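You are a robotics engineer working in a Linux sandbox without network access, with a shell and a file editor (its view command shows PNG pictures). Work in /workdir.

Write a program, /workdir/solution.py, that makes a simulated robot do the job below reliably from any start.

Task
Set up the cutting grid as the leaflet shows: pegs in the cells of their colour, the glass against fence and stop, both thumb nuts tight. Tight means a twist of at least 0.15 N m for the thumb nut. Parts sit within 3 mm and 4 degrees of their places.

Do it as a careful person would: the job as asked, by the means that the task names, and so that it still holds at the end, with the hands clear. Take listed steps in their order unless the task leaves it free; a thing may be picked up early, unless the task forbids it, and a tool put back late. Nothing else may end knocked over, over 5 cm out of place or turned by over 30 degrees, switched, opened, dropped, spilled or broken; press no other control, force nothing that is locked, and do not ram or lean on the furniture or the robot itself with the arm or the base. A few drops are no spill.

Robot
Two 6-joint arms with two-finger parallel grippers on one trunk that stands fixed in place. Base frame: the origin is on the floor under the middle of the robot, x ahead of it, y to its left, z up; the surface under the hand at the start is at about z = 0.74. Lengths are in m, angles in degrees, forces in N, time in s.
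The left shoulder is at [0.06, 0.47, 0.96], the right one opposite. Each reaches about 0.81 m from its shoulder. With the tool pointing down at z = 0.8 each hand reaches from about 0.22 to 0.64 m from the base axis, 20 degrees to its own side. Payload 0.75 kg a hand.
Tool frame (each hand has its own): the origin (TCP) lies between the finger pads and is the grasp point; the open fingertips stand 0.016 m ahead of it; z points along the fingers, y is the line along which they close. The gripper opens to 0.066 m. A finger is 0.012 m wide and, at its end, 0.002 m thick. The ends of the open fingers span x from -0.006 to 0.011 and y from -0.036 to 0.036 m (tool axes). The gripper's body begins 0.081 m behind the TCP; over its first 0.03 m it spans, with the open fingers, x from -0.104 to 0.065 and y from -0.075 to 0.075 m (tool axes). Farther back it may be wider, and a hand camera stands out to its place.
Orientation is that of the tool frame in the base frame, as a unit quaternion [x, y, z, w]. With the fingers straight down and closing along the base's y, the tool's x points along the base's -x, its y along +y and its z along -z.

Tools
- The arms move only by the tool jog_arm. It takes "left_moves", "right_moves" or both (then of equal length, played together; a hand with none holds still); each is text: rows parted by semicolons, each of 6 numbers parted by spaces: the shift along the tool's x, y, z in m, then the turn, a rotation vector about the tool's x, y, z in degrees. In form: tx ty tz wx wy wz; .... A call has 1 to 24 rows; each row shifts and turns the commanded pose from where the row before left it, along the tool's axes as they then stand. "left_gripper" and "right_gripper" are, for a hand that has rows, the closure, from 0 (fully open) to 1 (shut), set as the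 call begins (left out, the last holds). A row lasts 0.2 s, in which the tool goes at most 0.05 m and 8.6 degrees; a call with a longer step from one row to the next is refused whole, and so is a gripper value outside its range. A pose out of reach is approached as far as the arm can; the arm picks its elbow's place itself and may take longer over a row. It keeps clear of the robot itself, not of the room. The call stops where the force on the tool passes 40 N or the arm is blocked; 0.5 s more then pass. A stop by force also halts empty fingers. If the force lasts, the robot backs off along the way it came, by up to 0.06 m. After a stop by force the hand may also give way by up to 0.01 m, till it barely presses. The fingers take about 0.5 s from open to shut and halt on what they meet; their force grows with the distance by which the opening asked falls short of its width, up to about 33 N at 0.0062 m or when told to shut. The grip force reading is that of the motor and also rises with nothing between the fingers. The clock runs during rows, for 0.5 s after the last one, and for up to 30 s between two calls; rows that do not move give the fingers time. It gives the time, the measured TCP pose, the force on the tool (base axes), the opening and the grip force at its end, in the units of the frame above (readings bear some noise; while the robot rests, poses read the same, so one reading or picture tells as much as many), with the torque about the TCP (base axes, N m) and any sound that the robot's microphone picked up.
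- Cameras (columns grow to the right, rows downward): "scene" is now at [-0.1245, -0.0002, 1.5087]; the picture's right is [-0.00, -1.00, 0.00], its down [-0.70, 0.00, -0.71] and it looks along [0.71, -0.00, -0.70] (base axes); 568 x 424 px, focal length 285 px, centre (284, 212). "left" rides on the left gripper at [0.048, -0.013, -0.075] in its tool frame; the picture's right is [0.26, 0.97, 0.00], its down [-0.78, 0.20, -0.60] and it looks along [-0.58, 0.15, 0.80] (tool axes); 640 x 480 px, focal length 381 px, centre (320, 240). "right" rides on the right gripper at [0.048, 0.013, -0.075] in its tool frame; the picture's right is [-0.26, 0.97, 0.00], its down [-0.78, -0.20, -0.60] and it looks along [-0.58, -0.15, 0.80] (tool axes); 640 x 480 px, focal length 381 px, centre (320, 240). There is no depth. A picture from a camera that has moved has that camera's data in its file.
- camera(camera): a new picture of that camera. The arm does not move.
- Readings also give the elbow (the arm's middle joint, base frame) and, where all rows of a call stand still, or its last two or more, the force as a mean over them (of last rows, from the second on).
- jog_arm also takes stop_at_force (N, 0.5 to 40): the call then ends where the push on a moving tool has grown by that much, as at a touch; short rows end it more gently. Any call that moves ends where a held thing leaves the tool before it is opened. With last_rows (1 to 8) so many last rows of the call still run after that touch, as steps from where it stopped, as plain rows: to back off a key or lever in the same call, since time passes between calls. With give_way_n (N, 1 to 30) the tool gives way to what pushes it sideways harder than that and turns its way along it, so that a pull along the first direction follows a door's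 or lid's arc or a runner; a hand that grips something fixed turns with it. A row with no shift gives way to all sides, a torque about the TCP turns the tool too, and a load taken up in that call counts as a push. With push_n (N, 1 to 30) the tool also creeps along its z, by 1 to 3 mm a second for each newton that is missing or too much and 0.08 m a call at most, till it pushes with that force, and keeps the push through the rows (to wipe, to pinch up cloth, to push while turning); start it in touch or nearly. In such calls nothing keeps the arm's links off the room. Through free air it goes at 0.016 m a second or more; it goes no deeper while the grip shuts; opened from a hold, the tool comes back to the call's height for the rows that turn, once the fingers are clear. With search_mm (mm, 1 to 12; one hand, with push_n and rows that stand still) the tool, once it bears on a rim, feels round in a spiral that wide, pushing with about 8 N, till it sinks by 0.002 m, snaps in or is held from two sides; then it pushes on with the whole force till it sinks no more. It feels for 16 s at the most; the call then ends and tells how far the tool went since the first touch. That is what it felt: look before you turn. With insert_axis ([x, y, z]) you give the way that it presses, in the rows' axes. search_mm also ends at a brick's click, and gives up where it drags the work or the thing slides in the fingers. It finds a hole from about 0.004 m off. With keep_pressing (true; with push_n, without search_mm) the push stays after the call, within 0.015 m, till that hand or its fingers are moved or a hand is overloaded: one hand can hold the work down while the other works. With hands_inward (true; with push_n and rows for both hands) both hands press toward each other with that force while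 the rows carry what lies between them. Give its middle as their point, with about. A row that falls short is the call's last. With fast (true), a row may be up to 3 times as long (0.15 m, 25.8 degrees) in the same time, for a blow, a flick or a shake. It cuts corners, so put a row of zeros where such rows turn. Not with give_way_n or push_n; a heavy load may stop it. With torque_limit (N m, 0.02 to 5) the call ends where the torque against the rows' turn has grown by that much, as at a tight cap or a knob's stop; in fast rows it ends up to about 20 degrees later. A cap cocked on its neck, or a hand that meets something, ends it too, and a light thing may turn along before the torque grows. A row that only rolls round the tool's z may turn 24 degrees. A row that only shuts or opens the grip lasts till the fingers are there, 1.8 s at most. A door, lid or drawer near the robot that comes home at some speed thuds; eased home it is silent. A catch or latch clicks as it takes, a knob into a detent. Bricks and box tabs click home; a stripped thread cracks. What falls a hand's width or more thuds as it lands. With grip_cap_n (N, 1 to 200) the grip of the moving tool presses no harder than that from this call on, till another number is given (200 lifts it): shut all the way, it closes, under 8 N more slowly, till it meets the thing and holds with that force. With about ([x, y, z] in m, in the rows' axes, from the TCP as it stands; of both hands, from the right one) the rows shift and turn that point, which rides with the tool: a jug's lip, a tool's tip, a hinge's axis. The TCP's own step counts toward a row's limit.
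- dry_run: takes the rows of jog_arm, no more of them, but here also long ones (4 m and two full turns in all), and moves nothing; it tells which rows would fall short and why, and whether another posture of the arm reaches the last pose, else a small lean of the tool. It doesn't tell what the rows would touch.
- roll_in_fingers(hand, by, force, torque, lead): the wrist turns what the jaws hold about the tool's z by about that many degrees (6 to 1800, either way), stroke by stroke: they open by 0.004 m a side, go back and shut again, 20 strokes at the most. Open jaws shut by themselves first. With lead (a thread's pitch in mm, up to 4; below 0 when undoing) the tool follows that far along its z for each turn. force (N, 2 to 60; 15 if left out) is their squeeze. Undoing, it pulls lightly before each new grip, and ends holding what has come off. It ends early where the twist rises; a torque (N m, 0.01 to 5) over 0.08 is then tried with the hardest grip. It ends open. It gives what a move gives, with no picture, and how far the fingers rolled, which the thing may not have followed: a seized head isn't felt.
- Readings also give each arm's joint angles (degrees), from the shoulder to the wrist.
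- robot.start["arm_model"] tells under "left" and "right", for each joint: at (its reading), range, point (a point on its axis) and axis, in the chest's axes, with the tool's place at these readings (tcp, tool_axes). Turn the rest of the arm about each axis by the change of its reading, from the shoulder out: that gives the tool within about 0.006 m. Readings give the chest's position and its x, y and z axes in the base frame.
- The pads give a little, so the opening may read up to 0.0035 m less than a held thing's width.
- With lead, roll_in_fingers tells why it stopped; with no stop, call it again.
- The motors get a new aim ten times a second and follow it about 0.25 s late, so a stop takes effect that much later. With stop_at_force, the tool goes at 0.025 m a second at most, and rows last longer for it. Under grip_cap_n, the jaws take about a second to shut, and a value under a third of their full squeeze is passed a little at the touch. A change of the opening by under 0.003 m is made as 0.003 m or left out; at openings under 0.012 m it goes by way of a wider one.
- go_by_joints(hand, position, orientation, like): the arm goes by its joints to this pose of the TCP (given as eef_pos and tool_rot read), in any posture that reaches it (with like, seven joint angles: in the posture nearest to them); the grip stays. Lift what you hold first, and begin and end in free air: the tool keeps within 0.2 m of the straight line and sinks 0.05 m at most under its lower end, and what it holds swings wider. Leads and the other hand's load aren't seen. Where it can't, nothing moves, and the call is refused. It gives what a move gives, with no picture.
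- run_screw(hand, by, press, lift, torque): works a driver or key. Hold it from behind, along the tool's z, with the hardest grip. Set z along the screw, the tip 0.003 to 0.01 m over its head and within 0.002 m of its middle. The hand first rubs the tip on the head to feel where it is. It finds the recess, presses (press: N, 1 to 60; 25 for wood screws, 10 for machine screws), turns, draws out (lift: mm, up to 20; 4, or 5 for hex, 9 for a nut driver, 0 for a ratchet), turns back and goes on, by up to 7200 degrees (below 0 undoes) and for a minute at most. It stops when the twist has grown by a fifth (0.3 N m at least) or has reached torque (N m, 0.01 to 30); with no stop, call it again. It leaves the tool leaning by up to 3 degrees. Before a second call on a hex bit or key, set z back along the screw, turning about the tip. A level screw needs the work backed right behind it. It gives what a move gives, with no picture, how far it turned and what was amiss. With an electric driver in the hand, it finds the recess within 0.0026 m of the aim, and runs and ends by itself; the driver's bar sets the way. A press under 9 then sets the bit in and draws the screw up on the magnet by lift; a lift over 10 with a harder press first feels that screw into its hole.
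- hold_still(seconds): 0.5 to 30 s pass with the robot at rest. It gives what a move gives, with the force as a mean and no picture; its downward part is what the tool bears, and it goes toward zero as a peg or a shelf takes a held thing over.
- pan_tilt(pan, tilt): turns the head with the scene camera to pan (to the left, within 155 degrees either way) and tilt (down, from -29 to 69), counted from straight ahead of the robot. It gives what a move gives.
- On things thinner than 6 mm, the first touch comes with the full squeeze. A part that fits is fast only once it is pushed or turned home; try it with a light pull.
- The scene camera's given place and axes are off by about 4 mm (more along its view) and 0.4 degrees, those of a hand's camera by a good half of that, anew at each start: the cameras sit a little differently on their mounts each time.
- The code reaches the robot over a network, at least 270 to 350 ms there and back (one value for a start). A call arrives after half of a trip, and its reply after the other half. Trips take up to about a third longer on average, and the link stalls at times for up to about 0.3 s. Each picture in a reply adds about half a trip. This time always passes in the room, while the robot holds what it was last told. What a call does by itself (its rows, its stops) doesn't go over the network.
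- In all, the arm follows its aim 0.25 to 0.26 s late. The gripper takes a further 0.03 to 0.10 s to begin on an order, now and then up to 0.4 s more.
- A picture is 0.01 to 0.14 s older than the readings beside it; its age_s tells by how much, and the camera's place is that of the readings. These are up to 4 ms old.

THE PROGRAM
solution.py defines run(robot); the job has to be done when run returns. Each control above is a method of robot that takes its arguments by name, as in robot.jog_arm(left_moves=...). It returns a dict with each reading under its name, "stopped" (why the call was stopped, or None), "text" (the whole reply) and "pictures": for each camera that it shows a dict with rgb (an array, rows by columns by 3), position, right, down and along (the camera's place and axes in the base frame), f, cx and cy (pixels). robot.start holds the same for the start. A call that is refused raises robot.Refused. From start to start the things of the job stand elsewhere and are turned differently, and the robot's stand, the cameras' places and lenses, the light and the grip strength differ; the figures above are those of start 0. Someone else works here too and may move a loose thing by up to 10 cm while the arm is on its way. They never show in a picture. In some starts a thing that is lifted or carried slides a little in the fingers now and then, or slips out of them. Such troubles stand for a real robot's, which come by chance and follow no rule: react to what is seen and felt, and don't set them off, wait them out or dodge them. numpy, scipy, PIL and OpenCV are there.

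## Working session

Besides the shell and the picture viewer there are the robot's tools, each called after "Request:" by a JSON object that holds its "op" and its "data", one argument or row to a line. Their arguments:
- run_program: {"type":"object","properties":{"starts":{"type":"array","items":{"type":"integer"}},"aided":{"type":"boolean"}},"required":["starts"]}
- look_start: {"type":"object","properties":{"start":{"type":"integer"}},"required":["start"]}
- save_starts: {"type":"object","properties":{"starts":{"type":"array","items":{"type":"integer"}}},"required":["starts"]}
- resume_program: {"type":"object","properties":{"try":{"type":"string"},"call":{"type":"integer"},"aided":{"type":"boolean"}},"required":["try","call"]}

Start 0 reads:
t: 0.0
left_eef_pos: [0.3414, 0.0952, 1.0309]
left_tool_rot: [0.0, 1.0, 0.006, -0.004]
left_wrist_force: [0.5, 0.3, 0.5]
left_ft_torque: [-0.05, 0.01, 0.02]
left_width: 0.066
left_gripper_force: 0.1
left_joint angles: [53.1, 23.0, 0.0, 63.6, 0.0, 94.3, 53.0]
left_elbow: [0.163, 0.332, 1.2128]
right_eef_pos: [0.372, -0.1905, 1.0115]
right_tool_rot: [0.0, 1.0, -0.003, -0.003]
right_wrist_force: [0.2, 1.2, 1.2]
right_ft_torque: [0.0, 0.06, -0.02]
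right_width: 0.066
right_gripper_force: 0.1
right_joint angles: [41.8, 12.4, 0.0, 83.2, 0.1, 85.0, 41.7]
right_elbow: [0.151, -0.388, 1.24]
chest position: [0.0, 0.0002, 0.9598]
chest axes: [[1.0, 0.0, 0.0], [0.0, 1.0, 0.0], [0.0, 0.0, 1.0]]
head pan, tilt: [-0.1, 44.6]
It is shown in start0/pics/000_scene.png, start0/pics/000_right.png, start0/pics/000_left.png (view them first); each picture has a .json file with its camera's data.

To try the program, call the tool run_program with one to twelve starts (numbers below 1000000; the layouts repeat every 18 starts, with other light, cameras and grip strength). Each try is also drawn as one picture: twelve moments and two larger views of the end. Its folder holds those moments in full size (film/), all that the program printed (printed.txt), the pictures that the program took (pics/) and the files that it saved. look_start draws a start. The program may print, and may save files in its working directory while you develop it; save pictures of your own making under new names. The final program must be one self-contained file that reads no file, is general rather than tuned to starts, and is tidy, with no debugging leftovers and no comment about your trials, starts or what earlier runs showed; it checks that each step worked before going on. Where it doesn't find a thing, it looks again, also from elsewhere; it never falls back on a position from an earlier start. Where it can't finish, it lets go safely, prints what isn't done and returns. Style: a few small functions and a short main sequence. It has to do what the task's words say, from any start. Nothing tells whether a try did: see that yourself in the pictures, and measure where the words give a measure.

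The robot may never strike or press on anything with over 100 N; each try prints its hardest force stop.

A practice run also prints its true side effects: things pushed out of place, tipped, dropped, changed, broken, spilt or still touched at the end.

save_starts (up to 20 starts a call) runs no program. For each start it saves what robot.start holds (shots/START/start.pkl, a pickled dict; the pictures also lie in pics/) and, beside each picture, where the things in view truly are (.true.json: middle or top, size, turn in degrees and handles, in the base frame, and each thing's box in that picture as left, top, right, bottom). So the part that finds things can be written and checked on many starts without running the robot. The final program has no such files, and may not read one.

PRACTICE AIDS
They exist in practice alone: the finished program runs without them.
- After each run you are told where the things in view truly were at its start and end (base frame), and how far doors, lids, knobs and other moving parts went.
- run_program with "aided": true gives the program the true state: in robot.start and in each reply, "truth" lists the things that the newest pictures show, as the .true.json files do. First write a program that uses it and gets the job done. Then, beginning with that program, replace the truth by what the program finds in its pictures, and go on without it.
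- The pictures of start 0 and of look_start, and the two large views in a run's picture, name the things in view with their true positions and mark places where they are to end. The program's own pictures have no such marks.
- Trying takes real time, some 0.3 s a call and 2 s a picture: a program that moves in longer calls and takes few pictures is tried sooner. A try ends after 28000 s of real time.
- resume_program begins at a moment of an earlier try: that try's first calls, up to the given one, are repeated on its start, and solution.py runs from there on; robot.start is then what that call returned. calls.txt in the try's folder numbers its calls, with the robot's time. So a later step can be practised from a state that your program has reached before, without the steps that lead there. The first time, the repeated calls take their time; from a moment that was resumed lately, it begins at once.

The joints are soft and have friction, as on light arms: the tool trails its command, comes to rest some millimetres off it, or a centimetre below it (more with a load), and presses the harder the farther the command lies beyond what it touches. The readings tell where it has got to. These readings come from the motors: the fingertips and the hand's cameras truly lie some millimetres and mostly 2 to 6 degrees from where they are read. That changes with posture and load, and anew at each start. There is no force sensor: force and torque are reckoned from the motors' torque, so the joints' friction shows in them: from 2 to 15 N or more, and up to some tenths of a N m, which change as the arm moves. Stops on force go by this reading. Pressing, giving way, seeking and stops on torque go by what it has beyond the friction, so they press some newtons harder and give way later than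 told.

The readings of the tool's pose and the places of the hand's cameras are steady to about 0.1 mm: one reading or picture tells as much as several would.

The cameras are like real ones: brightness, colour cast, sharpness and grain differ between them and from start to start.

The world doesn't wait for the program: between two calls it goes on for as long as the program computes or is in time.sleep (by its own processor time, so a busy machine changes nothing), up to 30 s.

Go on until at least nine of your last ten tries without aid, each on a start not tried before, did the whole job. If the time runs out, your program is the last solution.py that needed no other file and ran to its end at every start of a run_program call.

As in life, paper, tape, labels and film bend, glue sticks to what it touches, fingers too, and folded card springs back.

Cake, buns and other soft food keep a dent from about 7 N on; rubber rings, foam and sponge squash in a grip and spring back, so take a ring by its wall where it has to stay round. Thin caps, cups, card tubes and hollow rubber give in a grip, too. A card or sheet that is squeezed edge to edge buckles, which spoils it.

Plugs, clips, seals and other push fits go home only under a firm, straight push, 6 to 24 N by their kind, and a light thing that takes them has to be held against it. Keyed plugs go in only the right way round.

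```bash
cd /workdir; ls -laR . | head -50; cat start0/pics/*.json; nproc; free -g; python3 -V; python3 -c "import cv2, scipy, numpy; print(cv2.__version__, scipy.__version__, numpy.__version__)"
```

```text
.:
total 16
drwxr-xr-x  4 agent agent 4096 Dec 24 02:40 .
drwxr-xr-x 22 root  root  4096 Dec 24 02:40 ..
drwxr-xr-x  2 agent agent 4096 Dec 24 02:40 pics
drwxr-xr-x  3 agent agent 4096 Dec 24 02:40 start0

./pics:
total 8
drwxr-xr-x 2 agent agent 4096 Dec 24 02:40 .
drwxr-xr-x 4 agent agent 4096 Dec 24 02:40 ..

./start0:
total 12
drwxr-xr-x 3 agent agent 4096 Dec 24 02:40 .
drwxr-xr-x 4 agent agent 4096 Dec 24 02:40 ..
drwxr-xr-x 2 agent agent 4096 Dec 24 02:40 pics

./start0/pics:
total 1120
drwxr-xr-x 2 agent agent   4096 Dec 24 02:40 .
drwxr-xr-x 3 agent agent   4096 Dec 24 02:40 ..
-rw-r--r-- 1 agent agent    198 Jan  1  1970 000_left.json
-rw-r--r-- 1 agent agent 400604 Jan  1  1970 000_left.png
-rw-r--r-- 1 agent agent    200 Jan  1  1970 000_right.json
-rw-r--r-- 1 agent agent 438481 Jan  1  1970 000_right.png
-rw-r--r-- 1 agent agent    195 Jan  1  1970 000_scene.json
-rw-r--r-- 1 agent agent 279796 Jan  1  1970 000_scene.png
{"position": [0.2938, 0.0815, 1.1064], "right": [-0.2546, 0.9669, 0.0146], "down": [0.7803, 0.1965, 0.5937], "along": [0.5713, 0.1626, -0.8045], "f": 380.6, "cx": 320.0, "cy": 240.0, "age_s": 0.049}{"position": [0.3243, -0.1762, 1.0857], "right": [0.2559, 0.9667, -0.006], "down": [0.7798, -0.2027, 0.5923], "along": [0.5713, -0.1562, -0.8057], "f": 380.6, "cx": 320.0, "cy": 240.0, "age_s": 0.042}{"position": [-0.1245, -0.0002, 1.5087], "right": [-0.002, -1.0, 0.0], "down": [-0.7021, 0.0014, -0.712], "along": [0.712, -0.0014, -0.7021], "f": 285.1, "cx": 284.0, "cy": 212.0, "age_s": 0.039}2
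               total        used        free      shared  buff/cache   available
Mem:               3           0           3           0           0           3
Swap:              0           0           0
Python 3.13.15
4.12.0 1.16.1 2.3.5
```

View /workdir/start0/pics/000_scene.png

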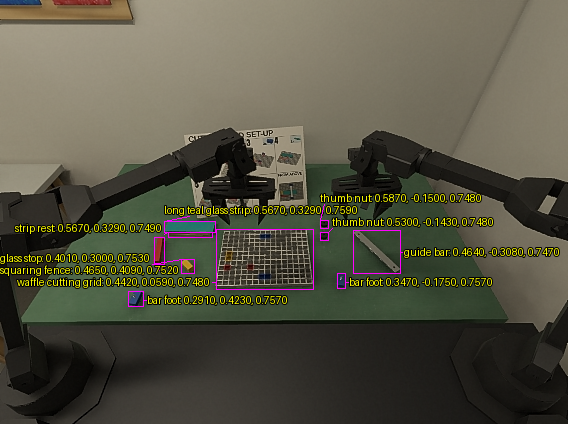

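View /workdir/start0/pics/000_right.png

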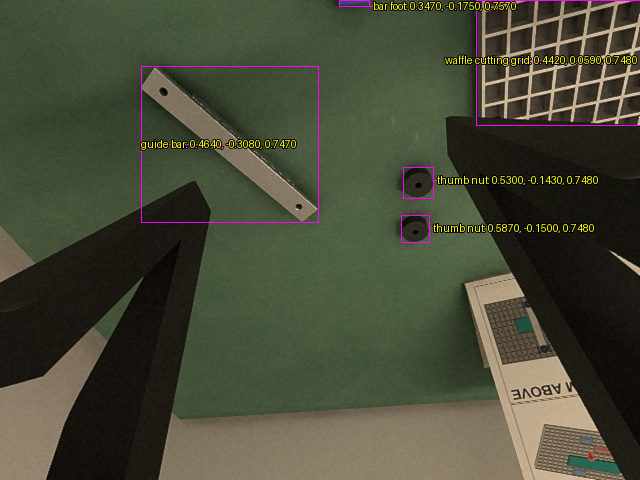

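View /workdir/start0/pics/000_left.png

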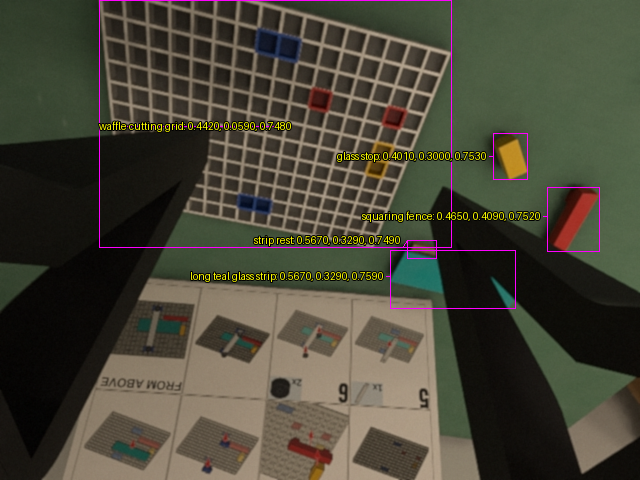

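Request:
{"op": "save_starts", "data": {
  "starts": [0,1,2,3,4,5,6,7,8,9,10,11,12,13,14,15,16,17]
}}

```text
shots/0: start.pkl, pics/000_scene.true.json, pics/000_right.true.json, pics/000_left.true.json
shots/1: start.pkl, pics/000_scene.true.json, pics/000_right.true.json, pics/000_left.true.json
shots/2: start.pkl, pics/000_scene.true.json, pics/000_right.true.json, pics/000_left.true.json
shots/3: start.pkl, pics/000_scene.true.json, pics/000_right.true.json, pics/000_left.true.json
shots/4: start.pkl, pics/000_scene.true.json, pics/000_right.true.json, pics/000_left.true.json
shots/5: start.pkl, pics/000_scene.true.json, pics/000_right.true.json, pics/000_left.true.json
shots/6: start.pkl, pics/000_scene.true.json, pics/000_right.true.json, pics/000_left.true.json
shots/7: start.pkl, pics/000_scene.true.json, pics/000_right.true.json, pics/000_left.true.json
shots/8: start.pkl, pics/000_scene.true.json, pics/000_right.true.json, pics/000_left.true.json
shots/9: start.pkl, pics/000_scene.true.json, pics/000_right.true.json, pics/000_left.true.json
shots/10: start.pkl, pics/000_scene.true.json, pics/000_right.true.json, pics/000_left.true.json
shots/11: start.pkl, pics/000_scene.true.json, pics/000_right.true.json, pics/000_left.true.json
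shots/12: start.pkl, pics/000_scene.true.json, pics/000_right.true.json, pics/000_left.true.json
shots/13: start.pkl, pics/000_scene.true.json, pics/000_right.true.json, pics/000_left.true.json
shots/14: start.pkl, pics/000_scene.true.json, pics/000_right.true.json, pics/000_left.true.json
shots/15: start.pkl, pics/000_scene.true.json, pics/000_right.true.json, pics/000_left.true.json
shots/16: start.pkl, pics/000_scene.true.json, pics/000_right.true.json, pics/000_left.true.json
shots/17: start.pkl, pics/000_scene.true.json, pics/000_right.true.json, pics/000_left.true.json
```

Request:
{"op": "look_start", "data": {
  "start": 1
}}

```text
t: 0.0
left_eef_pos: [0.3957, 0.135, 0.9728]
left_tool_rot: [-0.001, 1.0, 0.005, -0.004]
left_wrist_force: [0.1, 0.5, 0.1]
left_ft_torque: [-0.03, -0.01, 0.02]
left_width: 0.0661
left_gripper_force: 0.0
left_joint angles: [45.0, 24.6, 0.0, 72.1, 0.0, 84.0, 45.0]
left_elbow: [0.187, 0.3429, 1.208]
right_eef_pos: [0.3388, -0.1012, 1.0049]
right_tool_rot: [-0.001, 1.0, -0.005, -0.003]
right_wrist_force: [-0.4, -0.4, -0.1]
right_ft_torque: [0.05, 0.0, 0.0]
right_width: 0.0661
right_gripper_force: 0.2
right_joint angles: [52.9, 21.4, 0.0, 71.1, 0.0, 88.3, 52.8]
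right_elbow: [0.16, -0.338, 1.218]
chest position: [-0.0, -0.0001, 0.96]
chest axes: [[1.0, 0.0004, 0.0], [-0.0004, 1.0, 0.0], [0.0, 0.0, 1.0]]
head pan, tilt: [24.1, 60.8]
pictures: runs/002_start1/pics/000_scene.png, runs/002_start1/pics/000_right.png, runs/002_start1/pics/000_left.png
```

```bash
cd /workdir; cat shots/0/pics/000_scene.true.json; echo; python3 -c "
import pickle
s=pickle.load(open('shots/0/start.pkl','rb'))
for k,v in s.items():
    if k=='pictures':
        for c,p in v.items(): print(c,{a:(b if a!='rgb' else b.shape) for a,b in p.items()})
    else: print(k,repr(v))
"; ls -R runs | head -30
```

```text
{"time_s": 0.0, "things": [{"name": "waffle cutting grid", "centre": [0.442, 0.059, 0.748], "size": [0.29, 0.218, 0.016], "yaw": -89.0, "tilt": 0, "foot_top_z": [0.74, 0.756], "box": [216, 229, 313, 289]}, {"name": "squaring fence", "centre": [0.465, 0.409, 0.752], "size": [0.1, 0.018, 0.024], "yaw": 10.0, "tilt": 0, "foot_top_z": [0.74, 0.764], "box": [154, 237, 164, 264]}, {"name": "glass stop", "centre": [0.401, 0.3, 0.753], "size": [0.018, 0.04, 0.026], "yaw": 136.0, "tilt": 0, "foot_top_z": [0.74, 0.766], "box": [181, 259, 194, 273]}, {"name": "bar foot", "centre": [0.291, 0.423, 0.757], "size": [0.04, 0.022, 0.035], "yaw": 175.0, "tilt": 0, "foot_top_z": [0.74, 0.775], "box": [128, 291, 143, 306]}, {"name": "bar foot", "centre": [0.347, -0.175, 0.757], "size": [0.04, 0.022, 0.035], "yaw": -10.0, "tilt": 0, "foot_top_z": [0.74, 0.775], "box": [337, 273, 345, 288]}, {"name": "long teal glass strip", "centre": [0.567, 0.329, 0.759], "size": [0.17, 0.05, 0.003], "yaw": -92.0, "tilt": 0, "foot_top_z": [0.758, 0.761], "box": [164, 221, 215, 232]}, {"name": "guide bar", "centre": [0.464, -0.308, 0.747], "size": [0.024, 0.194, 0.014], "yaw": -58.0, "tilt":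 0, "foot_top_z": [0.74, 0.754], "box": [353, 230, 400, 273]}, {"name": "thumb nut", "centre": [0.53, -0.143, 0.748], "size": [0.028, 0.028, 0.016], "yaw": -130.0, "tilt": 0, "foot_top_z": [0.74, 0.756], "box": [320, 232, 328, 240]}, {"name": "thumb nut", "centre": [0.587, -0.15, 0.748], "size": [0.028, 0.028, 0.016], "yaw": -90.0, "tilt": 0, "foot_top_z": [0.74, 0.756], "box": [320, 220, 328, 228]}, {"name": "strip rest", "centre": [0.567, 0.329, 0.749], "size": [0.15, 0.06, 0.018], "yaw": -92.0, "tilt": 0, "foot_top_z": [0.74, 0.758], "box": [168, 232, 212, 237]}]}
stopped None
text 't: 0.0\nleft_eef_pos: [0.3414, 0.0952, 1.0309]\nleft_tool_rot: [0.0, 1.0, 0.006, -0.004]\nleft_wrist_force: [0.5, 0.3, 0.5]\nleft_ft_torque: [-0.05, 0.01, 0.02]\nleft_width: 0.066\nleft_gripper_force: 0.1\nleft_joint angles: [53.1, 23.0, 0.0, 63.6, 0.0, 94.3, 53.0]\nleft_elbow: [0.163, 0.332, 1.2128]\nright_eef_pos: [0.372, -0.1905, 1.0115]\nright_tool_rot: [0.0, 1.0, -0.003, -0.003]\nright_wrist_force: [0.2, 1.2, 1.2]\nright_ft_torque: [0.0, 0.06, -0.02]\nright_width: 0.066\nright_gripper_force: 0.1\nright_joint angles: [41.8, 12.4, 0.0, 83.2, 0.1, 85.0, 41.7]\nright_elbow: [0.151, -0.388, 1.24]\nchest position: [0.0, 0.0002, 0.9598]\nchest axes: [[1.0, 0.0, 0.0], [0.0, 1.0, 0.0], [0.0, 0.0, 1.0]]\nhead pan, tilt: [-0.1, 44.6]'
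t 0.0
left_eef_pos [0.3414, 0.0952, 1.0309]
left_tool_rot [0.0, 1.0, 0.006, -0.004]
left_wrist_force [0.5, 0.3, 0.5]
left_ft_torque [-0.05, 0.01, 0.02]
left_width 0.066
left_gripper_force 0.1
left_joint angles [53.1, 23.0, 0.0, 63.6, 0.0, 94.3, 53.0]
left_elbow [0.163, 0.332, 1.2128]
right_eef_pos [0.372, -0.1905, 1.0115]
right_tool_rot [0.0, 1.0, -0.003, -0.003]
right_wrist_force [0.2, 1.2, 1.2]
right_ft_torque [0.0, 0.06, -0.02]
right_width 0.066
right_gripper_force 0.1
right_joint angles [41.8, 12.4, 0.0, 83.2, 0.1, 85.0, 41.7]
right_elbow [0.151, -0.388, 1.24]
chest position [0.0, 0.0002, 0.9598]
chest axes [[1.0, 0.0, 0.0], [0.0, 1.0, 0.0], [0.0, 0.0, 1.0]]
head pan, tilt [-0.1, 44.6]
scene {'position': array([-1.2450e-01, -2.0000e-04,  1.5087e+00]), 'right': array([-0.002, -1.   ,  0.   ]), 'down': array([-0.7021,  0.0014, -0.712 ]), 'along': array([ 0.712 , -0.0014, -0.7021]), 'f': 285.1, 'cx': 284.0, 'cy': 212.0, 'age_s': 0.039, 'rgb': (424, 568, 3)}
right {'position': array([ 0.3243, -0.1762,  1.0857]), 'right': array([ 0.2559,  0.9667, -0.006 ]), 'down': array([ 0.7798, -0.2027,  0.5923]), 'along': array([ 0.5713, -0.1562, -0.8057]), 'f': 380.6, 'cx': 320.0, 'cy': 240.0, 'age_s': 0.042, 'rgb': (480, 640, 3)}
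left {'position': array([0.2938, 0.0815, 1.1064]), 'right': array([-0.2546,  0.9669,  0.0146]), 'down': array([0.7803, 0.1965, 0.5937]), 'along': array([ 0.5713,  0.1626, -0.8045]), 'f': 380.6, 'cx': 320.0, 'cy': 240.0, 'age_s': 0.049, 'rgb': (480, 640, 3)}
arm_model {'left': {'at': [53.11, 23.02, 0.0, 63.56, 0.0, 94.29, 53.02], 'range': [[-175.0, 175.0], [-104.0, 70.0], [0.0, 0.0], [2.0, 178.0], [-175.0, 175.0], [-105.0, 126.0], [-175.0, 175.0]], 'point': [[0.06, 0.47, -0.048], [0.06, 0.47, 0.0], [0.06, 0.47, 0.0], [0.1633, 0.3323, 0.2528], [0.2832, 0.1726, 0.2647], [0.3431, 0.0928, 0.2707], [0.3421, 0.0941, 0.166]], 'axis': [[0.0, 0.0, -1.0], [0.7998, 0.6002, 0.0], [0.0, 0.0, 0.0], [0.7998, 0.6002, 0.0], [-0.5992, 0.7984, -0.0596], [0.7998, 0.6003, 0.0001], [0.0091, -0.0123, 0.9999]], 'slides': [False, False, False, False, False, False, False], 'tcp': [0.3413, 0.0953, 0.071], 'tool_axes': [[-1.0, 0.0007, 0.0083], [0.0008, 0.9999, 0.0123], [-0.0083, 0.0123, -0.9999]]}, 'right': {'at': [41.81, 12.35, 0.0, 83.24, 0.11, 84.97, 41.71], 'range': [[-175.0, 175.0], [-104.0, 70.0], [0.0, 0.0], [2.0, 178.0], [-175.0, 175.0], [-105.0, 126.0], [-175.0, 175.0]], 'point': [[0.06, -0.47, -0.0481], [0.06, -0.47, 0.0], [0.06, -0.47, 0.0], [0.1512, -0.3884, 0.2803], [0.2996, -0.2557, 0.2608], [0.3738, -0.1894, 0.251], [0.3729, -0.1899, 0.1463]], 'axis': [[0.0, 0.0, 1.0], [-0.6666, 0.7454, 0.0], [0.0, 0.0, 0.0], [-0.6666, 0.7454, 0.0], [0.7418, 0.6634, -0.0975], [-0.6665, 0.7455, 0.0019], [-0.0086, -0.0052, -1.0]], 'slides': [False, False, False, False, False, False, False], 'tcp': [0.3721, -0.1904, 0.0513], 'tool_axes': [[-1.0, -0.0007, 0.0078], [-0.0007, 1.0, -0.0052], [-0.0078, -0.0052, -1.0]]}}
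runs:
002_start1

runs/002_start1:
pics

runs/002_start1/pics:
000_left.json
000_left.png
000_right.json
000_right.png
000_scene.json
000_scene.png
```

View /workdir/runs/002_start1/pics/000_scene.png

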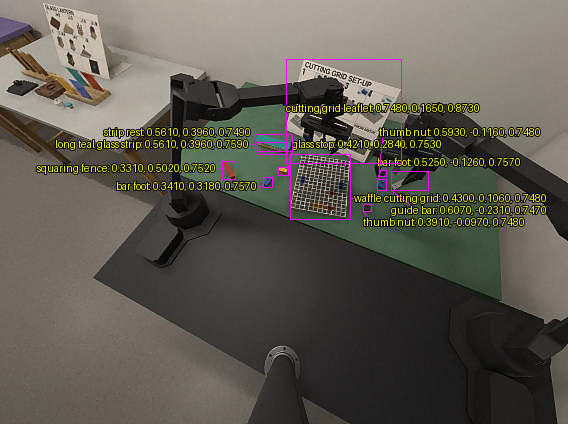

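```bash
cd /workdir; python3 -c "
import json,pickle
for s in range(18):
    T={}
    for c in ['scene','left','right']:
        for t in json.load(open(f'shots/{s}/pics/000_{c}.true.json'))['things']:
            T[(t['name'],tuple(t['centre']))]=t
    st=pickle.load(open(f'shots/{s}/start.pkl','rb'))
    print('---',s,st['head pan, tilt'],st['left_eef_pos'],st['right_eef_pos'],st['pictures']['scene']['position'],st['pictures']['scene']['f'],st['pictures']['left']['f'], st['chest position'])
    for k,t in sorted(T.items()):
        print('   ',t['name'],t['centre'],t['size'],t['yaw'],t['tilt'],{a:b for a,b in t.items() if a not in('name','centre','size','yaw','tilt','box','foot_top_z')})
"
```

```text
--- 0 [-0.1, 44.6] [0.3414, 0.0952, 1.0309] [0.372, -0.1905, 1.0115] [-1.2450e-01 -2.0000e-04  1.5087e+00] 285.1 380.6 [0.0, 0.0002, 0.9598]
    bar foot [0.291, 0.423, 0.757] [0.04, 0.022, 0.035] 175.0 0 {}
    bar foot [0.347, -0.175, 0.757] [0.04, 0.022, 0.035] -10.0 0 {}
    glass stop [0.401, 0.3, 0.753] [0.018, 0.04, 0.026] 136.0 0 {}
    guide bar [0.464, -0.308, 0.747] [0.024, 0.194, 0.014] -58.0 0 {}
    long teal glass strip [0.567, 0.329, 0.759] [0.17, 0.05, 0.003] -92.0 0 {}
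    squaring fence [0.465, 0.409, 0.752] [0.1, 0.018, 0.024] 10.0 0 {}
    strip rest [0.567, 0.329, 0.749] [0.15, 0.06, 0.018] -92.0 0 {}
    thumb nut [0.53, -0.143, 0.748] [0.028, 0.028, 0.016] -130.0 0 {}
    thumb nut [0.587, -0.15, 0.748] [0.028, 0.028, 0.016] -90.0 0 {}
    waffle cutting grid [0.442, 0.059, 0.748] [0.29, 0.218, 0.016] -89.0 0 {}
--- 1 [24.1, 60.8] [0.3957, 0.135, 0.9728] [0.3388, -0.1012, 1.0049] [-0.1465  0.027   1.4876] 215.3 380.6 [-0.0, -0.0001, 0.96]
    bar foot [0.341, 0.318, 0.757] [0.04, 0.022, 0.035] 174.0 0 {}
    bar foot [0.525, -0.126, 0.757] [0.04, 0.022, 0.035] -7.0 0 {}
    cutting grid leaflet [0.748, 0.165, 0.873] [0.42, 0.193, 0.265] -98.0 0 {}
    glass stop [0.421, 0.284, 0.753] [0.018, 0.04, 0.026] 5.0 0 {}
    guide bar [0.607, -0.231, 0.747] [0.024, 0.194, 0.014] -128.0 0 {}
    long teal glass strip [0.561, 0.396, 0.759] [0.17, 0.05, 0.003] -88.0 0 {}
    squaring fence [0.331, 0.502, 0.752] [0.1, 0.018, 0.024] -127.0 0 {}
    strip rest [0.561, 0.396, 0.749] [0.15, 0.06, 0.018] -88.0 0 {}
    thumb nut [0.391, -0.097, 0.748] [0.028, 0.028, 0.016] 145.0 0 {}
    thumb nut [0.593, -0.116, 0.748] [0.028, 0.028, 0.016] -26.0 0 {}
    waffle cutting grid [0.43, 0.106, 0.748] [0.29, 0.218, 0.016] 12.0 0 {}
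--- 2 [-3.5, 60.0] [0.3252, 0.1401, 1.0173] [0.3699, -0.1948, 1.0387] [-0.1399 -0.0042  1.4885] 235.2 380.6 [-0.0, -0.0, 0.96]
    bar foot [0.321, -0.087, 0.757] [0.04, 0.022, 0.035] -145.0 0 {}
    bar foot [0.461, 0.422, 0.757] [0.04, 0.022, 0.035] 149.0 0 {}
    glass stop [0.462, 0.313, 0.753] [0.018, 0.04, 0.026] 77.0 0 {}
    guide bar [0.589, -0.3, 0.747] [0.024, 0.194, 0.014] 63.0 0 {}
    long teal glass strip [0.539, 0.356, 0.759] [0.17, 0.05, 0.003] -94.0 0 {}
    squaring fence [0.333, 0.345, 0.752] [0.1, 0.018, 0.024] 41.0 0 {}
    strip rest [0.539, 0.356, 0.749] [0.15, 0.06, 0.018] -94.0 0 {}
    thumb nut [0.345, -0.216, 0.748] [0.028, 0.028, 0.016] -104.0 0 {}
    thumb nut [0.496, -0.171, 0.748] [0.028, 0.028, 0.016] 27.0 0 {}
    waffle cutting grid [0.491, 0.047, 0.748] [0.29, 0.218, 0.016] -96.0 0 {}
--- 3 [14.6, 45.6] [0.2786, 0.0819, 1.0665] [0.2691, -0.1088, 1.0767] [-0.1279  0.0207  1.5074] 272.9 380.6 [0.0, 0.0, 0.96]
    bar foot [0.422, 0.365, 0.757] [0.04, 0.022, 0.035] -132.0 0 {}
    bar foot [0.568, -0.261, 0.757] [0.04, 0.022, 0.035] 58.0 0 {}
    glass stop [0.503, 0.301, 0.753] [0.018, 0.04, 0.026] 39.0 0 {}
    guide bar [0.476, -0.165, 0.747] [0.024, 0.194, 0.014] 110.0 0 {}
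    long teal glass strip [0.608, 0.395, 0.759] [0.17, 0.05, 0.003] -100.0 0 {}
    squaring fence [0.295, 0.282, 0.752] [0.1, 0.018, 0.024] 94.0 0 {}
    thumb nut [0.27, -0.042, 0.748] [0.028, 0.028, 0.016] 24.0 0 {}
    thumb nut [0.461, -0.27, 0.748] [0.028, 0.028, 0.016] -24.0 0 {}
    waffle cutting grid [0.503, 0.109, 0.748] [0.29, 0.218, 0.016] -85.0 0 {}
--- 4 [4.5, 50.7] [0.2893, -0.02, 0.9955] [0.3383, -0.3608, 1.0323] [-0.1302  0.006   1.5001] 223.7 380.6 [0.0, 0.0001, 0.9599]
    bar foot [0.31, -0.416, 0.757] [0.04, 0.022, 0.035] -27.0 0 {}
    bar foot [0.37, 0.182, 0.757] [0.04, 0.022, 0.035] -91.0 0 {}
    glass stop [0.46, 0.143, 0.753] [0.018, 0.04, 0.026] -167.0 0 {}
    guide bar [0.54, -0.361, 0.747] [0.024, 0.194, 0.014] 28.0 0 {}
    long teal glass strip [0.556, 0.21, 0.759] [0.17, 0.05, 0.003] -90.0 0 {}
    squaring fence [0.443, 0.325, 0.752] [0.1, 0.018, 0.024] 139.0 0 {}
    strip rest [0.556, 0.21, 0.749] [0.15, 0.06, 0.018] -90.0 0 {}
    thumb nut [0.326, -0.297, 0.748] [0.028, 0.028, 0.016] 140.0 0 {}
    thumb nut [0.433, -0.283, 0.748] [0.028, 0.028, 0.016] -176.0 0 {}
    waffle cutting grid [0.402, -0.096, 0.748] [0.29, 0.218, 0.016] -94.0 0 {}
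--- 5 [-4.9, 44.2] [0.3429, 0.0885, 1.0376] [0.4139, -0.3207, 0.9953] [-0.1245 -0.0071  1.5093] 252.4 380.6 [-0.0001, -0.0, 0.9601]
    bar foot [0.502, 0.343, 0.757] [0.04, 0.022, 0.035] 77.0 0 {}
    bar foot [0.686, -0.284, 0.757] [0.04, 0.022, 0.035] -151.0 0 {}
    glass stop [0.407, 0.232, 0.753] [0.018, 0.04, 0.026] 88.0 0 {}
    guide bar [0.344, -0.316, 0.747] [0.024, 0.194, 0.014] 163.0 0 {}
    long teal glass strip [0.59, 0.296, 0.759] [0.17, 0.05, 0.003] -90.0 0 {}
    squaring fence [0.309, 0.263, 0.752] [0.1, 0.018, 0.024] -86.0 0 {}
    strip rest [0.59, 0.296, 0.749] [0.15, 0.06, 0.018] -90.0 0 {}
    thumb nut [0.47, -0.327, 0.748] [0.028, 0.028, 0.016] 48.0 0 {}
    thumb nut [0.498, -0.229, 0.748] [0.028, 0.028, 0.016] 76.0 0 {}
    waffle cutting grid [0.51, 0.001, 0.748] [0.29, 0.218, 0.016] -100.0 0 {}
--- 6 [12.3, 48.7] [0.3443, 0.0836, 1.002] [0.4092, -0.2696, 1.0052] [-0.1298  0.0168  1.503 ] 277.2 380.6 [-0.0001, -0.0, 0.9599]
    bar foot [0.498, 0.302, 0.757] [0.04, 0.022, 0.035] -11.0 0 {}
    bar foot [0.502, -0.187, 0.757] [0.04, 0.022, 0.035] -74.0 0 {}
    glass stop [0.555, 0.319, 0.753] [0.018, 0.04, 0.026] -24.0 0 {}
    guide bar [0.482, -0.317, 0.747] [0.024, 0.194, 0.014] -87.0 0 {}
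    long teal glass strip [0.466, 0.431, 0.759] [0.17, 0.05, 0.003] -92.0 0 {}
    squaring fence [0.303, 0.327, 0.752] [0.1, 0.018, 0.024] -56.0 0 {}
    thumb nut [0.333, -0.217, 0.748] [0.028, 0.028, 0.016] 0.0 0 {}
    thumb nut [0.601, -0.031, 0.748] [0.028, 0.028, 0.016] -56.0 0 {}
    waffle cutting grid [0.429, 0.07, 0.748] [0.29, 0.218, 0.016] -91.0 0 {}
--- 7 [12.0, 58.6] [0.3407, 0.0983, 1.0295] [0.3262, -0.1381, 1.0426] [-0.1396  0.0143  1.4901] 239.5 380.6 [-0.0001, 0.0001, 0.96]
    bar foot [0.344, 0.373, 0.757] [0.04, 0.022, 0.035] -71.0 0 {}
    bar foot [0.361, -0.225, 0.757] [0.04, 0.022, 0.035] 55.0 0 {}
    glass stop [0.413, 0.321, 0.753] [0.018, 0.04, 0.026] -118.0 0 {}
    guide bar [0.621, -0.275, 0.747] [0.024, 0.194, 0.014] 118.0 0 {}
    long teal glass strip [0.564, 0.383, 0.759] [0.17, 0.05, 0.003] -90.0 0 {}
    squaring fence [0.404, 0.421, 0.752] [0.1, 0.018, 0.024] -67.0 0 {}
    thumb nut [0.442, -0.114, 0.748] [0.028, 0.028, 0.016] -108.0 0 {}
    thumb nut [0.618, -0.172, 0.748] [0.028, 0.028, 0.016] -63.0 0 {}
    waffle cutting grid [0.469, 0.076, 0.748] [0.29, 0.218, 0.016] 84.0 0 {}
--- 8 [15.0, 50.4] [0.3321, 0.1232, 1.0362] [0.3797, -0.1732, 0.9784] [-0.1322  0.0201  1.5007] 291.5 380.6 [0.0, 0.0001, 0.9599]
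    bar foot [0.473, 0.37, 0.757] [0.04, 0.022, 0.035] 115.0 0 {}
    bar foot [0.5, -0.231, 0.757] [0.04, 0.022, 0.035] 23.0 0 {}
    glass stop [0.42, 0.333, 0.753] [0.018, 0.04, 0.026] -149.0 0 {}
    guide bar [0.638, -0.234, 0.747] [0.024, 0.194, 0.014] -140.0 0 {}
    long teal glass strip [0.554, 0.36, 0.759] [0.17, 0.05, 0.003] -98.0 0 {}
    squaring fence [0.347, 0.403, 0.752] [0.1, 0.018, 0.024] 151.0 0 {}
    strip rest [0.554, 0.36, 0.749] [0.15, 0.06, 0.018] -98.0 0 {}
    thumb nut [0.336, -0.094, 0.748] [0.028, 0.028, 0.016] 112.0 0 {}
    thumb nut [0.588, -0.092, 0.748] [0.028, 0.028, 0.016] 94.0 0 {}
    waffle cutting grid [0.423, 0.103, 0.748] [0.29, 0.218, 0.016] -95.0 0 {}
--- 9 [12.6, 52.1] [0.3847, 0.1646, 0.989] [0.2751, -0.0906, 1.063] [-0.1331  0.0165  1.4983] 240.3 380.6 [0.0001, -0.0, 0.9599]
    bar foot [0.329, 0.098, 0.757] [0.04, 0.022, 0.035] 104.0 0 {}
    bar foot [0.368, 0.44, 0.757] [0.04, 0.022, 0.035] 17.0 0 {}
    cutting grid leaflet [0.752, -0.008, 0.873] [0.42, 0.193, 0.265] -92.0 0 {}
    glass stop [0.452, 0.298, 0.753] [0.018, 0.04, 0.026] -28.0 0 {}
    guide bar [0.311, -0.145, 0.747] [0.024, 0.194, 0.014] 2.0 0 {}
    long teal glass strip [0.662, 0.349, 0.759] [0.17, 0.05, 0.003] -118.0 0 {}
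    squaring fence [0.463, 0.355, 0.752] [0.1, 0.018, 0.024] -169.0 0 {}
    strip rest [0.662, 0.349, 0.749] [0.15, 0.06, 0.018] -118.0 0 {}
    thumb nut [0.393, -0.123, 0.748] [0.028, 0.028, 0.016] -59.0 0 {}
    thumb nut [0.414, -0.187, 0.748] [0.028, 0.028, 0.016] -71.0 0 {}
    waffle cutting grid [0.502, 0.084, 0.748] [0.29, 0.218, 0.016] -85.0 0 {}
--- 10 [-5.1, 60.0] [0.3445, 0.08, 0.9741] [0.3972, -0.2981, 0.9884] [-0.14   -0.006   1.4885] 218.9 380.6 [0.0, -0.0, 0.9601]
    bar foot [0.29, 0.034, 0.757] [0.04, 0.022, 0.035] 174.0 0 {}
    bar foot [0.404, -0.251, 0.757] [0.04, 0.022, 0.035] 29.0 0 {}
    cutting grid leaflet [0.743, -0.09, 0.873] [0.42, 0.193, 0.265] -80.0 0 {}
    glass stop [0.446, 0.193, 0.753] [0.018, 0.04, 0.026] -172.0 0 {}
    guide bar [0.487, -0.313, 0.747] [0.024, 0.194, 0.014] 3.0 0 {}
    long teal glass strip [0.612, 0.25, 0.759] [0.17, 0.05, 0.003] -78.0 0 {}
    squaring fence [0.367, 0.228, 0.752] [0.1, 0.018, 0.024] 101.0 0 {}
    strip rest [0.612, 0.25, 0.749] [0.15, 0.06, 0.018] -78.0 0 {}
    thumb nut [0.342, -0.307, 0.748] [0.028, 0.028, 0.016] 78.0 0 {}
    thumb nut [0.664, -0.371, 0.748] [0.028, 0.028, 0.016] 59.0 0 {}
    waffle cutting grid [0.466, -0.043, 0.748] [0.29, 0.218, 0.016] -91.0 0 {}
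--- 11 [0.4, 50.4] [0.3311, 0.1254, 1.0297] [0.3837, -0.1665, 0.9766] [-1.2970e-01  6.0000e-04  1.5006e+00] 246.0 380.6 [-0.0, -0.0001, 0.9601]
    bar foot [0.272, 0.245, 0.757] [0.04, 0.022, 0.035] 65.0 0 {}
    bar foot [0.442, -0.136, 0.757] [0.04, 0.022, 0.035] -156.0 0 {}
    glass stop [0.499, 0.333, 0.753] [0.018, 0.04, 0.026] -14.0 0 {}
    guide bar [0.667, -0.239, 0.747] [0.024, 0.194, 0.014] 83.0 0 {}
    long teal glass strip [0.57, 0.364, 0.759] [0.17, 0.05, 0.003] -83.0 0 {}
    squaring fence [0.417, 0.379, 0.752] [0.1, 0.018, 0.024] -128.0 0 {}
    strip rest [0.57, 0.364, 0.749] [0.15, 0.06, 0.018] -83.0 0 {}
    thumb nut [0.526, -0.139, 0.748] [0.028, 0.028, 0.016] -26.0 0 {}
    thumb nut [0.58, -0.127, 0.748] [0.028, 0.028, 0.016] 11.0 0 {}
    waffle cutting grid [0.491, 0.093, 0.748] [0.29, 0.218, 0.016] -88.0 0 {}
--- 12 [-1.0, 61.1] [0.3539, 0.0187, 1.0262] [0.4366, -0.401, 1.0261] [-1.4110e-01 -1.1000e-03  1.4872e+00] 214.5 380.6 [-0.0001, 0.0001, 0.96]
    bar foot [0.332, -0.307, 0.757] [0.04, 0.022, 0.035] 98.0 0 {}
    bar foot [0.446, 0.272, 0.757] [0.04, 0.022, 0.035] -10.0 0 {}
    glass stop [0.406, 0.167, 0.753] [0.018, 0.04, 0.026] -137.0 0 {}
    guide bar [0.537, -0.342, 0.747] [0.024, 0.194, 0.014] 5.0 0 {}
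    long teal glass strip [0.567, 0.238, 0.759] [0.17, 0.05, 0.003] -117.0 0 {}
    squaring fence [0.327, 0.255, 0.752] [0.1, 0.018, 0.024] 95.0 0 {}
    strip rest [0.567, 0.238, 0.749] [0.15, 0.06, 0.018] -117.0 0 {}
    thumb nut [0.378, -0.323, 0.748] [0.028, 0.028, 0.016] -171.0 0 {}
    thumb nut [0.431, -0.282, 0.748] [0.028, 0.028, 0.016] -120.0 0 {}
    waffle cutting grid [0.438, -0.032, 0.748] [0.29, 0.218, 0.016] -22.0 0 {}
--- 13 [15.7, 46.1] [0.3217, 0.1477, 1.0258] [0.3335, -0.1184, 0.9828] [-0.1288  0.0221  1.5065] 289.5 380.6 [-0.0002, -0.0, 0.9602]
    bar foot [0.36, 0.315, 0.757] [0.04, 0.022, 0.035] 155.0 0 {}
    bar foot [0.436, -0.093, 0.757] [0.04, 0.022, 0.035] 20.0 0 {}
    glass stop [0.569, 0.28, 0.753] [0.018, 0.04, 0.026] -168.0 0 {}
    guide bar [0.509, -0.231, 0.747] [0.024, 0.194, 0.014] 111.0 0 {}
    long teal glass strip [0.589, 0.409, 0.759] [0.17, 0.05, 0.003] -84.0 0 {}
    squaring fence [0.318, 0.433, 0.752] [0.1, 0.018, 0.024] 54.0 0 {}
    thumb nut [0.572, -0.126, 0.748] [0.028, 0.028, 0.016] 84.0 0 {}
    thumb nut [0.6, -0.051, 0.748] [0.028, 0.028, 0.016] -123.0 0 {}
    waffle cutting grid [0.434, 0.103, 0.748] [0.29, 0.218, 0.016] -3.0 0 {}
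--- 14 [15.5, 54.2] [0.3125, 0.1674, 1.0445] [0.3393, -0.0993, 1.015] [-0.136   0.0196  1.4956] 285.0 380.6 [0.0001, 0.0, 0.9598]
    bar foot [0.289, -0.048, 0.757] [0.04, 0.022, 0.035] 0.0 0 {}
    bar foot [0.361, 0.516, 0.757] [0.04, 0.022, 0.035] 143.0 0 {}
    glass stop [0.384, 0.282, 0.753] [0.018, 0.04, 0.026] -105.0 0 {}
    guide bar [0.48, -0.081, 0.747] [0.024, 0.194, 0.014] -98.0 0 {}
    long teal glass strip [0.581, 0.385, 0.759] [0.17, 0.05, 0.003] -80.0 0 {}
    squaring fence [0.289, 0.444, 0.752] [0.1, 0.018, 0.024] -105.0 0 {}
    thumb nut [0.428, -0.18, 0.748] [0.028, 0.028, 0.016] -61.0 0 {}
    thumb nut [0.564, -0.231, 0.748] [0.028, 0.028, 0.016] -112.0 0 {}
    waffle cutting grid [0.438, 0.119, 0.748] [0.29, 0.218, 0.016] -7.0 0 {}
--- 15 [17.5, 61.5] [0.3759, 0.1837, 0.9998] [0.3768, -0.1815, 0.9952] [-0.1445  0.0197  1.4868] 270.7 380.6 [-0.0002, -0.0, 0.9599]
    bar foot [0.276, 0.267, 0.757] [0.04, 0.022, 0.035] -138.0 0 {}
    bar foot [0.469, -0.221, 0.757] [0.04, 0.022, 0.035] -92.0 0 {}
    cutting grid leaflet [0.718, -0.017, 0.873] [0.42, 0.193, 0.265] -97.0 0 {}
    glass stop [0.416, 0.304, 0.753] [0.018, 0.04, 0.026] -140.0 0 {}
    guide bar [0.479, -0.094, 0.747] [0.024, 0.194, 0.014] -86.0 0 {}
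    long teal glass strip [0.585, 0.314, 0.759] [0.17, 0.05, 0.003] -127.0 0 {}
    squaring fence [0.329, 0.443, 0.752] [0.1, 0.018, 0.024] 78.0 0 {}
    strip rest [0.585, 0.314, 0.749] [0.15, 0.06, 0.018] -127.0 0 {}
    thumb nut [0.296, -0.148, 0.748] [0.028, 0.028, 0.016] -102.0 0 {}
    thumb nut [0.547, -0.196, 0.748] [0.028, 0.028, 0.016] 144.0 0 {}
    waffle cutting grid [0.386, 0.072, 0.748] [0.29, 0.218, 0.016] -6.0 0 {}
--- 16 [-4.9, 58.4] [0.3439, 0.0855, 1.0315] [0.3971, -0.3459, 1.0424] [-0.1382 -0.0059  1.4903] 241.2 380.6 [0.0002, -0.0002, 0.96]
    bar foot [0.54, -0.19, 0.757] [0.04, 0.022, 0.035] 4.0 0 {}
    bar foot [0.677, 0.299, 0.757] [0.04, 0.022, 0.035] 78.0 0 {}
    cutting grid leaflet [0.736, 0.013, 0.873] [0.42, 0.193, 0.265] -109.0 0 {}
    glass stop [0.304, 0.23, 0.753] [0.018, 0.04, 0.026] 34.0 0 {}
    guide bar [0.599, -0.333, 0.747] [0.024, 0.194, 0.014] 56.0 0 {}
    long teal glass strip [0.477, 0.322, 0.759] [0.17, 0.05, 0.003] -78.0 0 {}
    squaring fence [0.326, 0.314, 0.752] [0.1, 0.018, 0.024] 28.0 0 {}
    strip rest [0.477, 0.322, 0.749] [0.15, 0.06, 0.018] -78.0 0 {}
    thumb nut [0.426, -0.349, 0.748] [0.028, 0.028, 0.016] -147.0 0 {}
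    thumb nut [0.471, -0.24, 0.748] [0.028, 0.028, 0.016] -9.0 0 {}
    waffle cutting grid [0.39, 0.006, 0.748] [0.29, 0.218, 0.016] -99.0 0 {}
--- 17 [-2.0, 50.2] [0.3809, 0.1712, 0.9876] [0.3189, -0.1535, 1.0605] [-0.1295 -0.0027  1.5008] 290.2 380.6 [0.0001, -0.0001, 0.9599]
    bar foot [0.27, -0.151, 0.757] [0.04, 0.022, 0.035] -125.0 0 {}
    bar foot [0.288, 0.046, 0.757] [0.04, 0.022, 0.035] 153.0 0 {}
    cutting grid leaflet [0.782, 0.054, 0.873] [0.42, 0.193, 0.265] -74.0 0 {}
    glass stop [0.315, 0.232, 0.753] [0.018, 0.04, 0.026] -126.0 0 {}
    guide bar [0.388, -0.157, 0.747] [0.024, 0.194, 0.014] -168.0 0 {}
    long teal glass strip [0.559, 0.384, 0.759] [0.17, 0.05, 0.003] -72.0 0 {}
    squaring fence [0.339, 0.326, 0.752] [0.1, 0.018, 0.024] -109.0 0 {}
    strip rest [0.559, 0.384, 0.749] [0.15, 0.06, 0.018] -72.0 0 {}
    thumb nut [0.515, -0.112, 0.748] [0.028, 0.028, 0.016] 20.0 0 {}
    thumb nut [0.531, -0.234, 0.748] [0.028, 0.028, 0.016] 112.0 0 {}
    waffle cutting grid [0.469, 0.105, 0.748] [0.29, 0.218, 0.016] -92.0 0 {}
```

```bash
cd /workdir; mkdir -p dev; python3 -c "
import pickle,numpy as np
from PIL import Image
for g in range(3):
    ims=[pickle.load(open(f'shots/{s}/start.pkl','rb'))['pictures']['scene']['rgb'] for s in range(6*g,6*g+6)]
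    Image.fromarray(np.vstack([np.hstack(ims[:3]),np.hstack(ims[3:])])).save(f'dev/sheet{g}.png')
"
```

```text
(no output)
```

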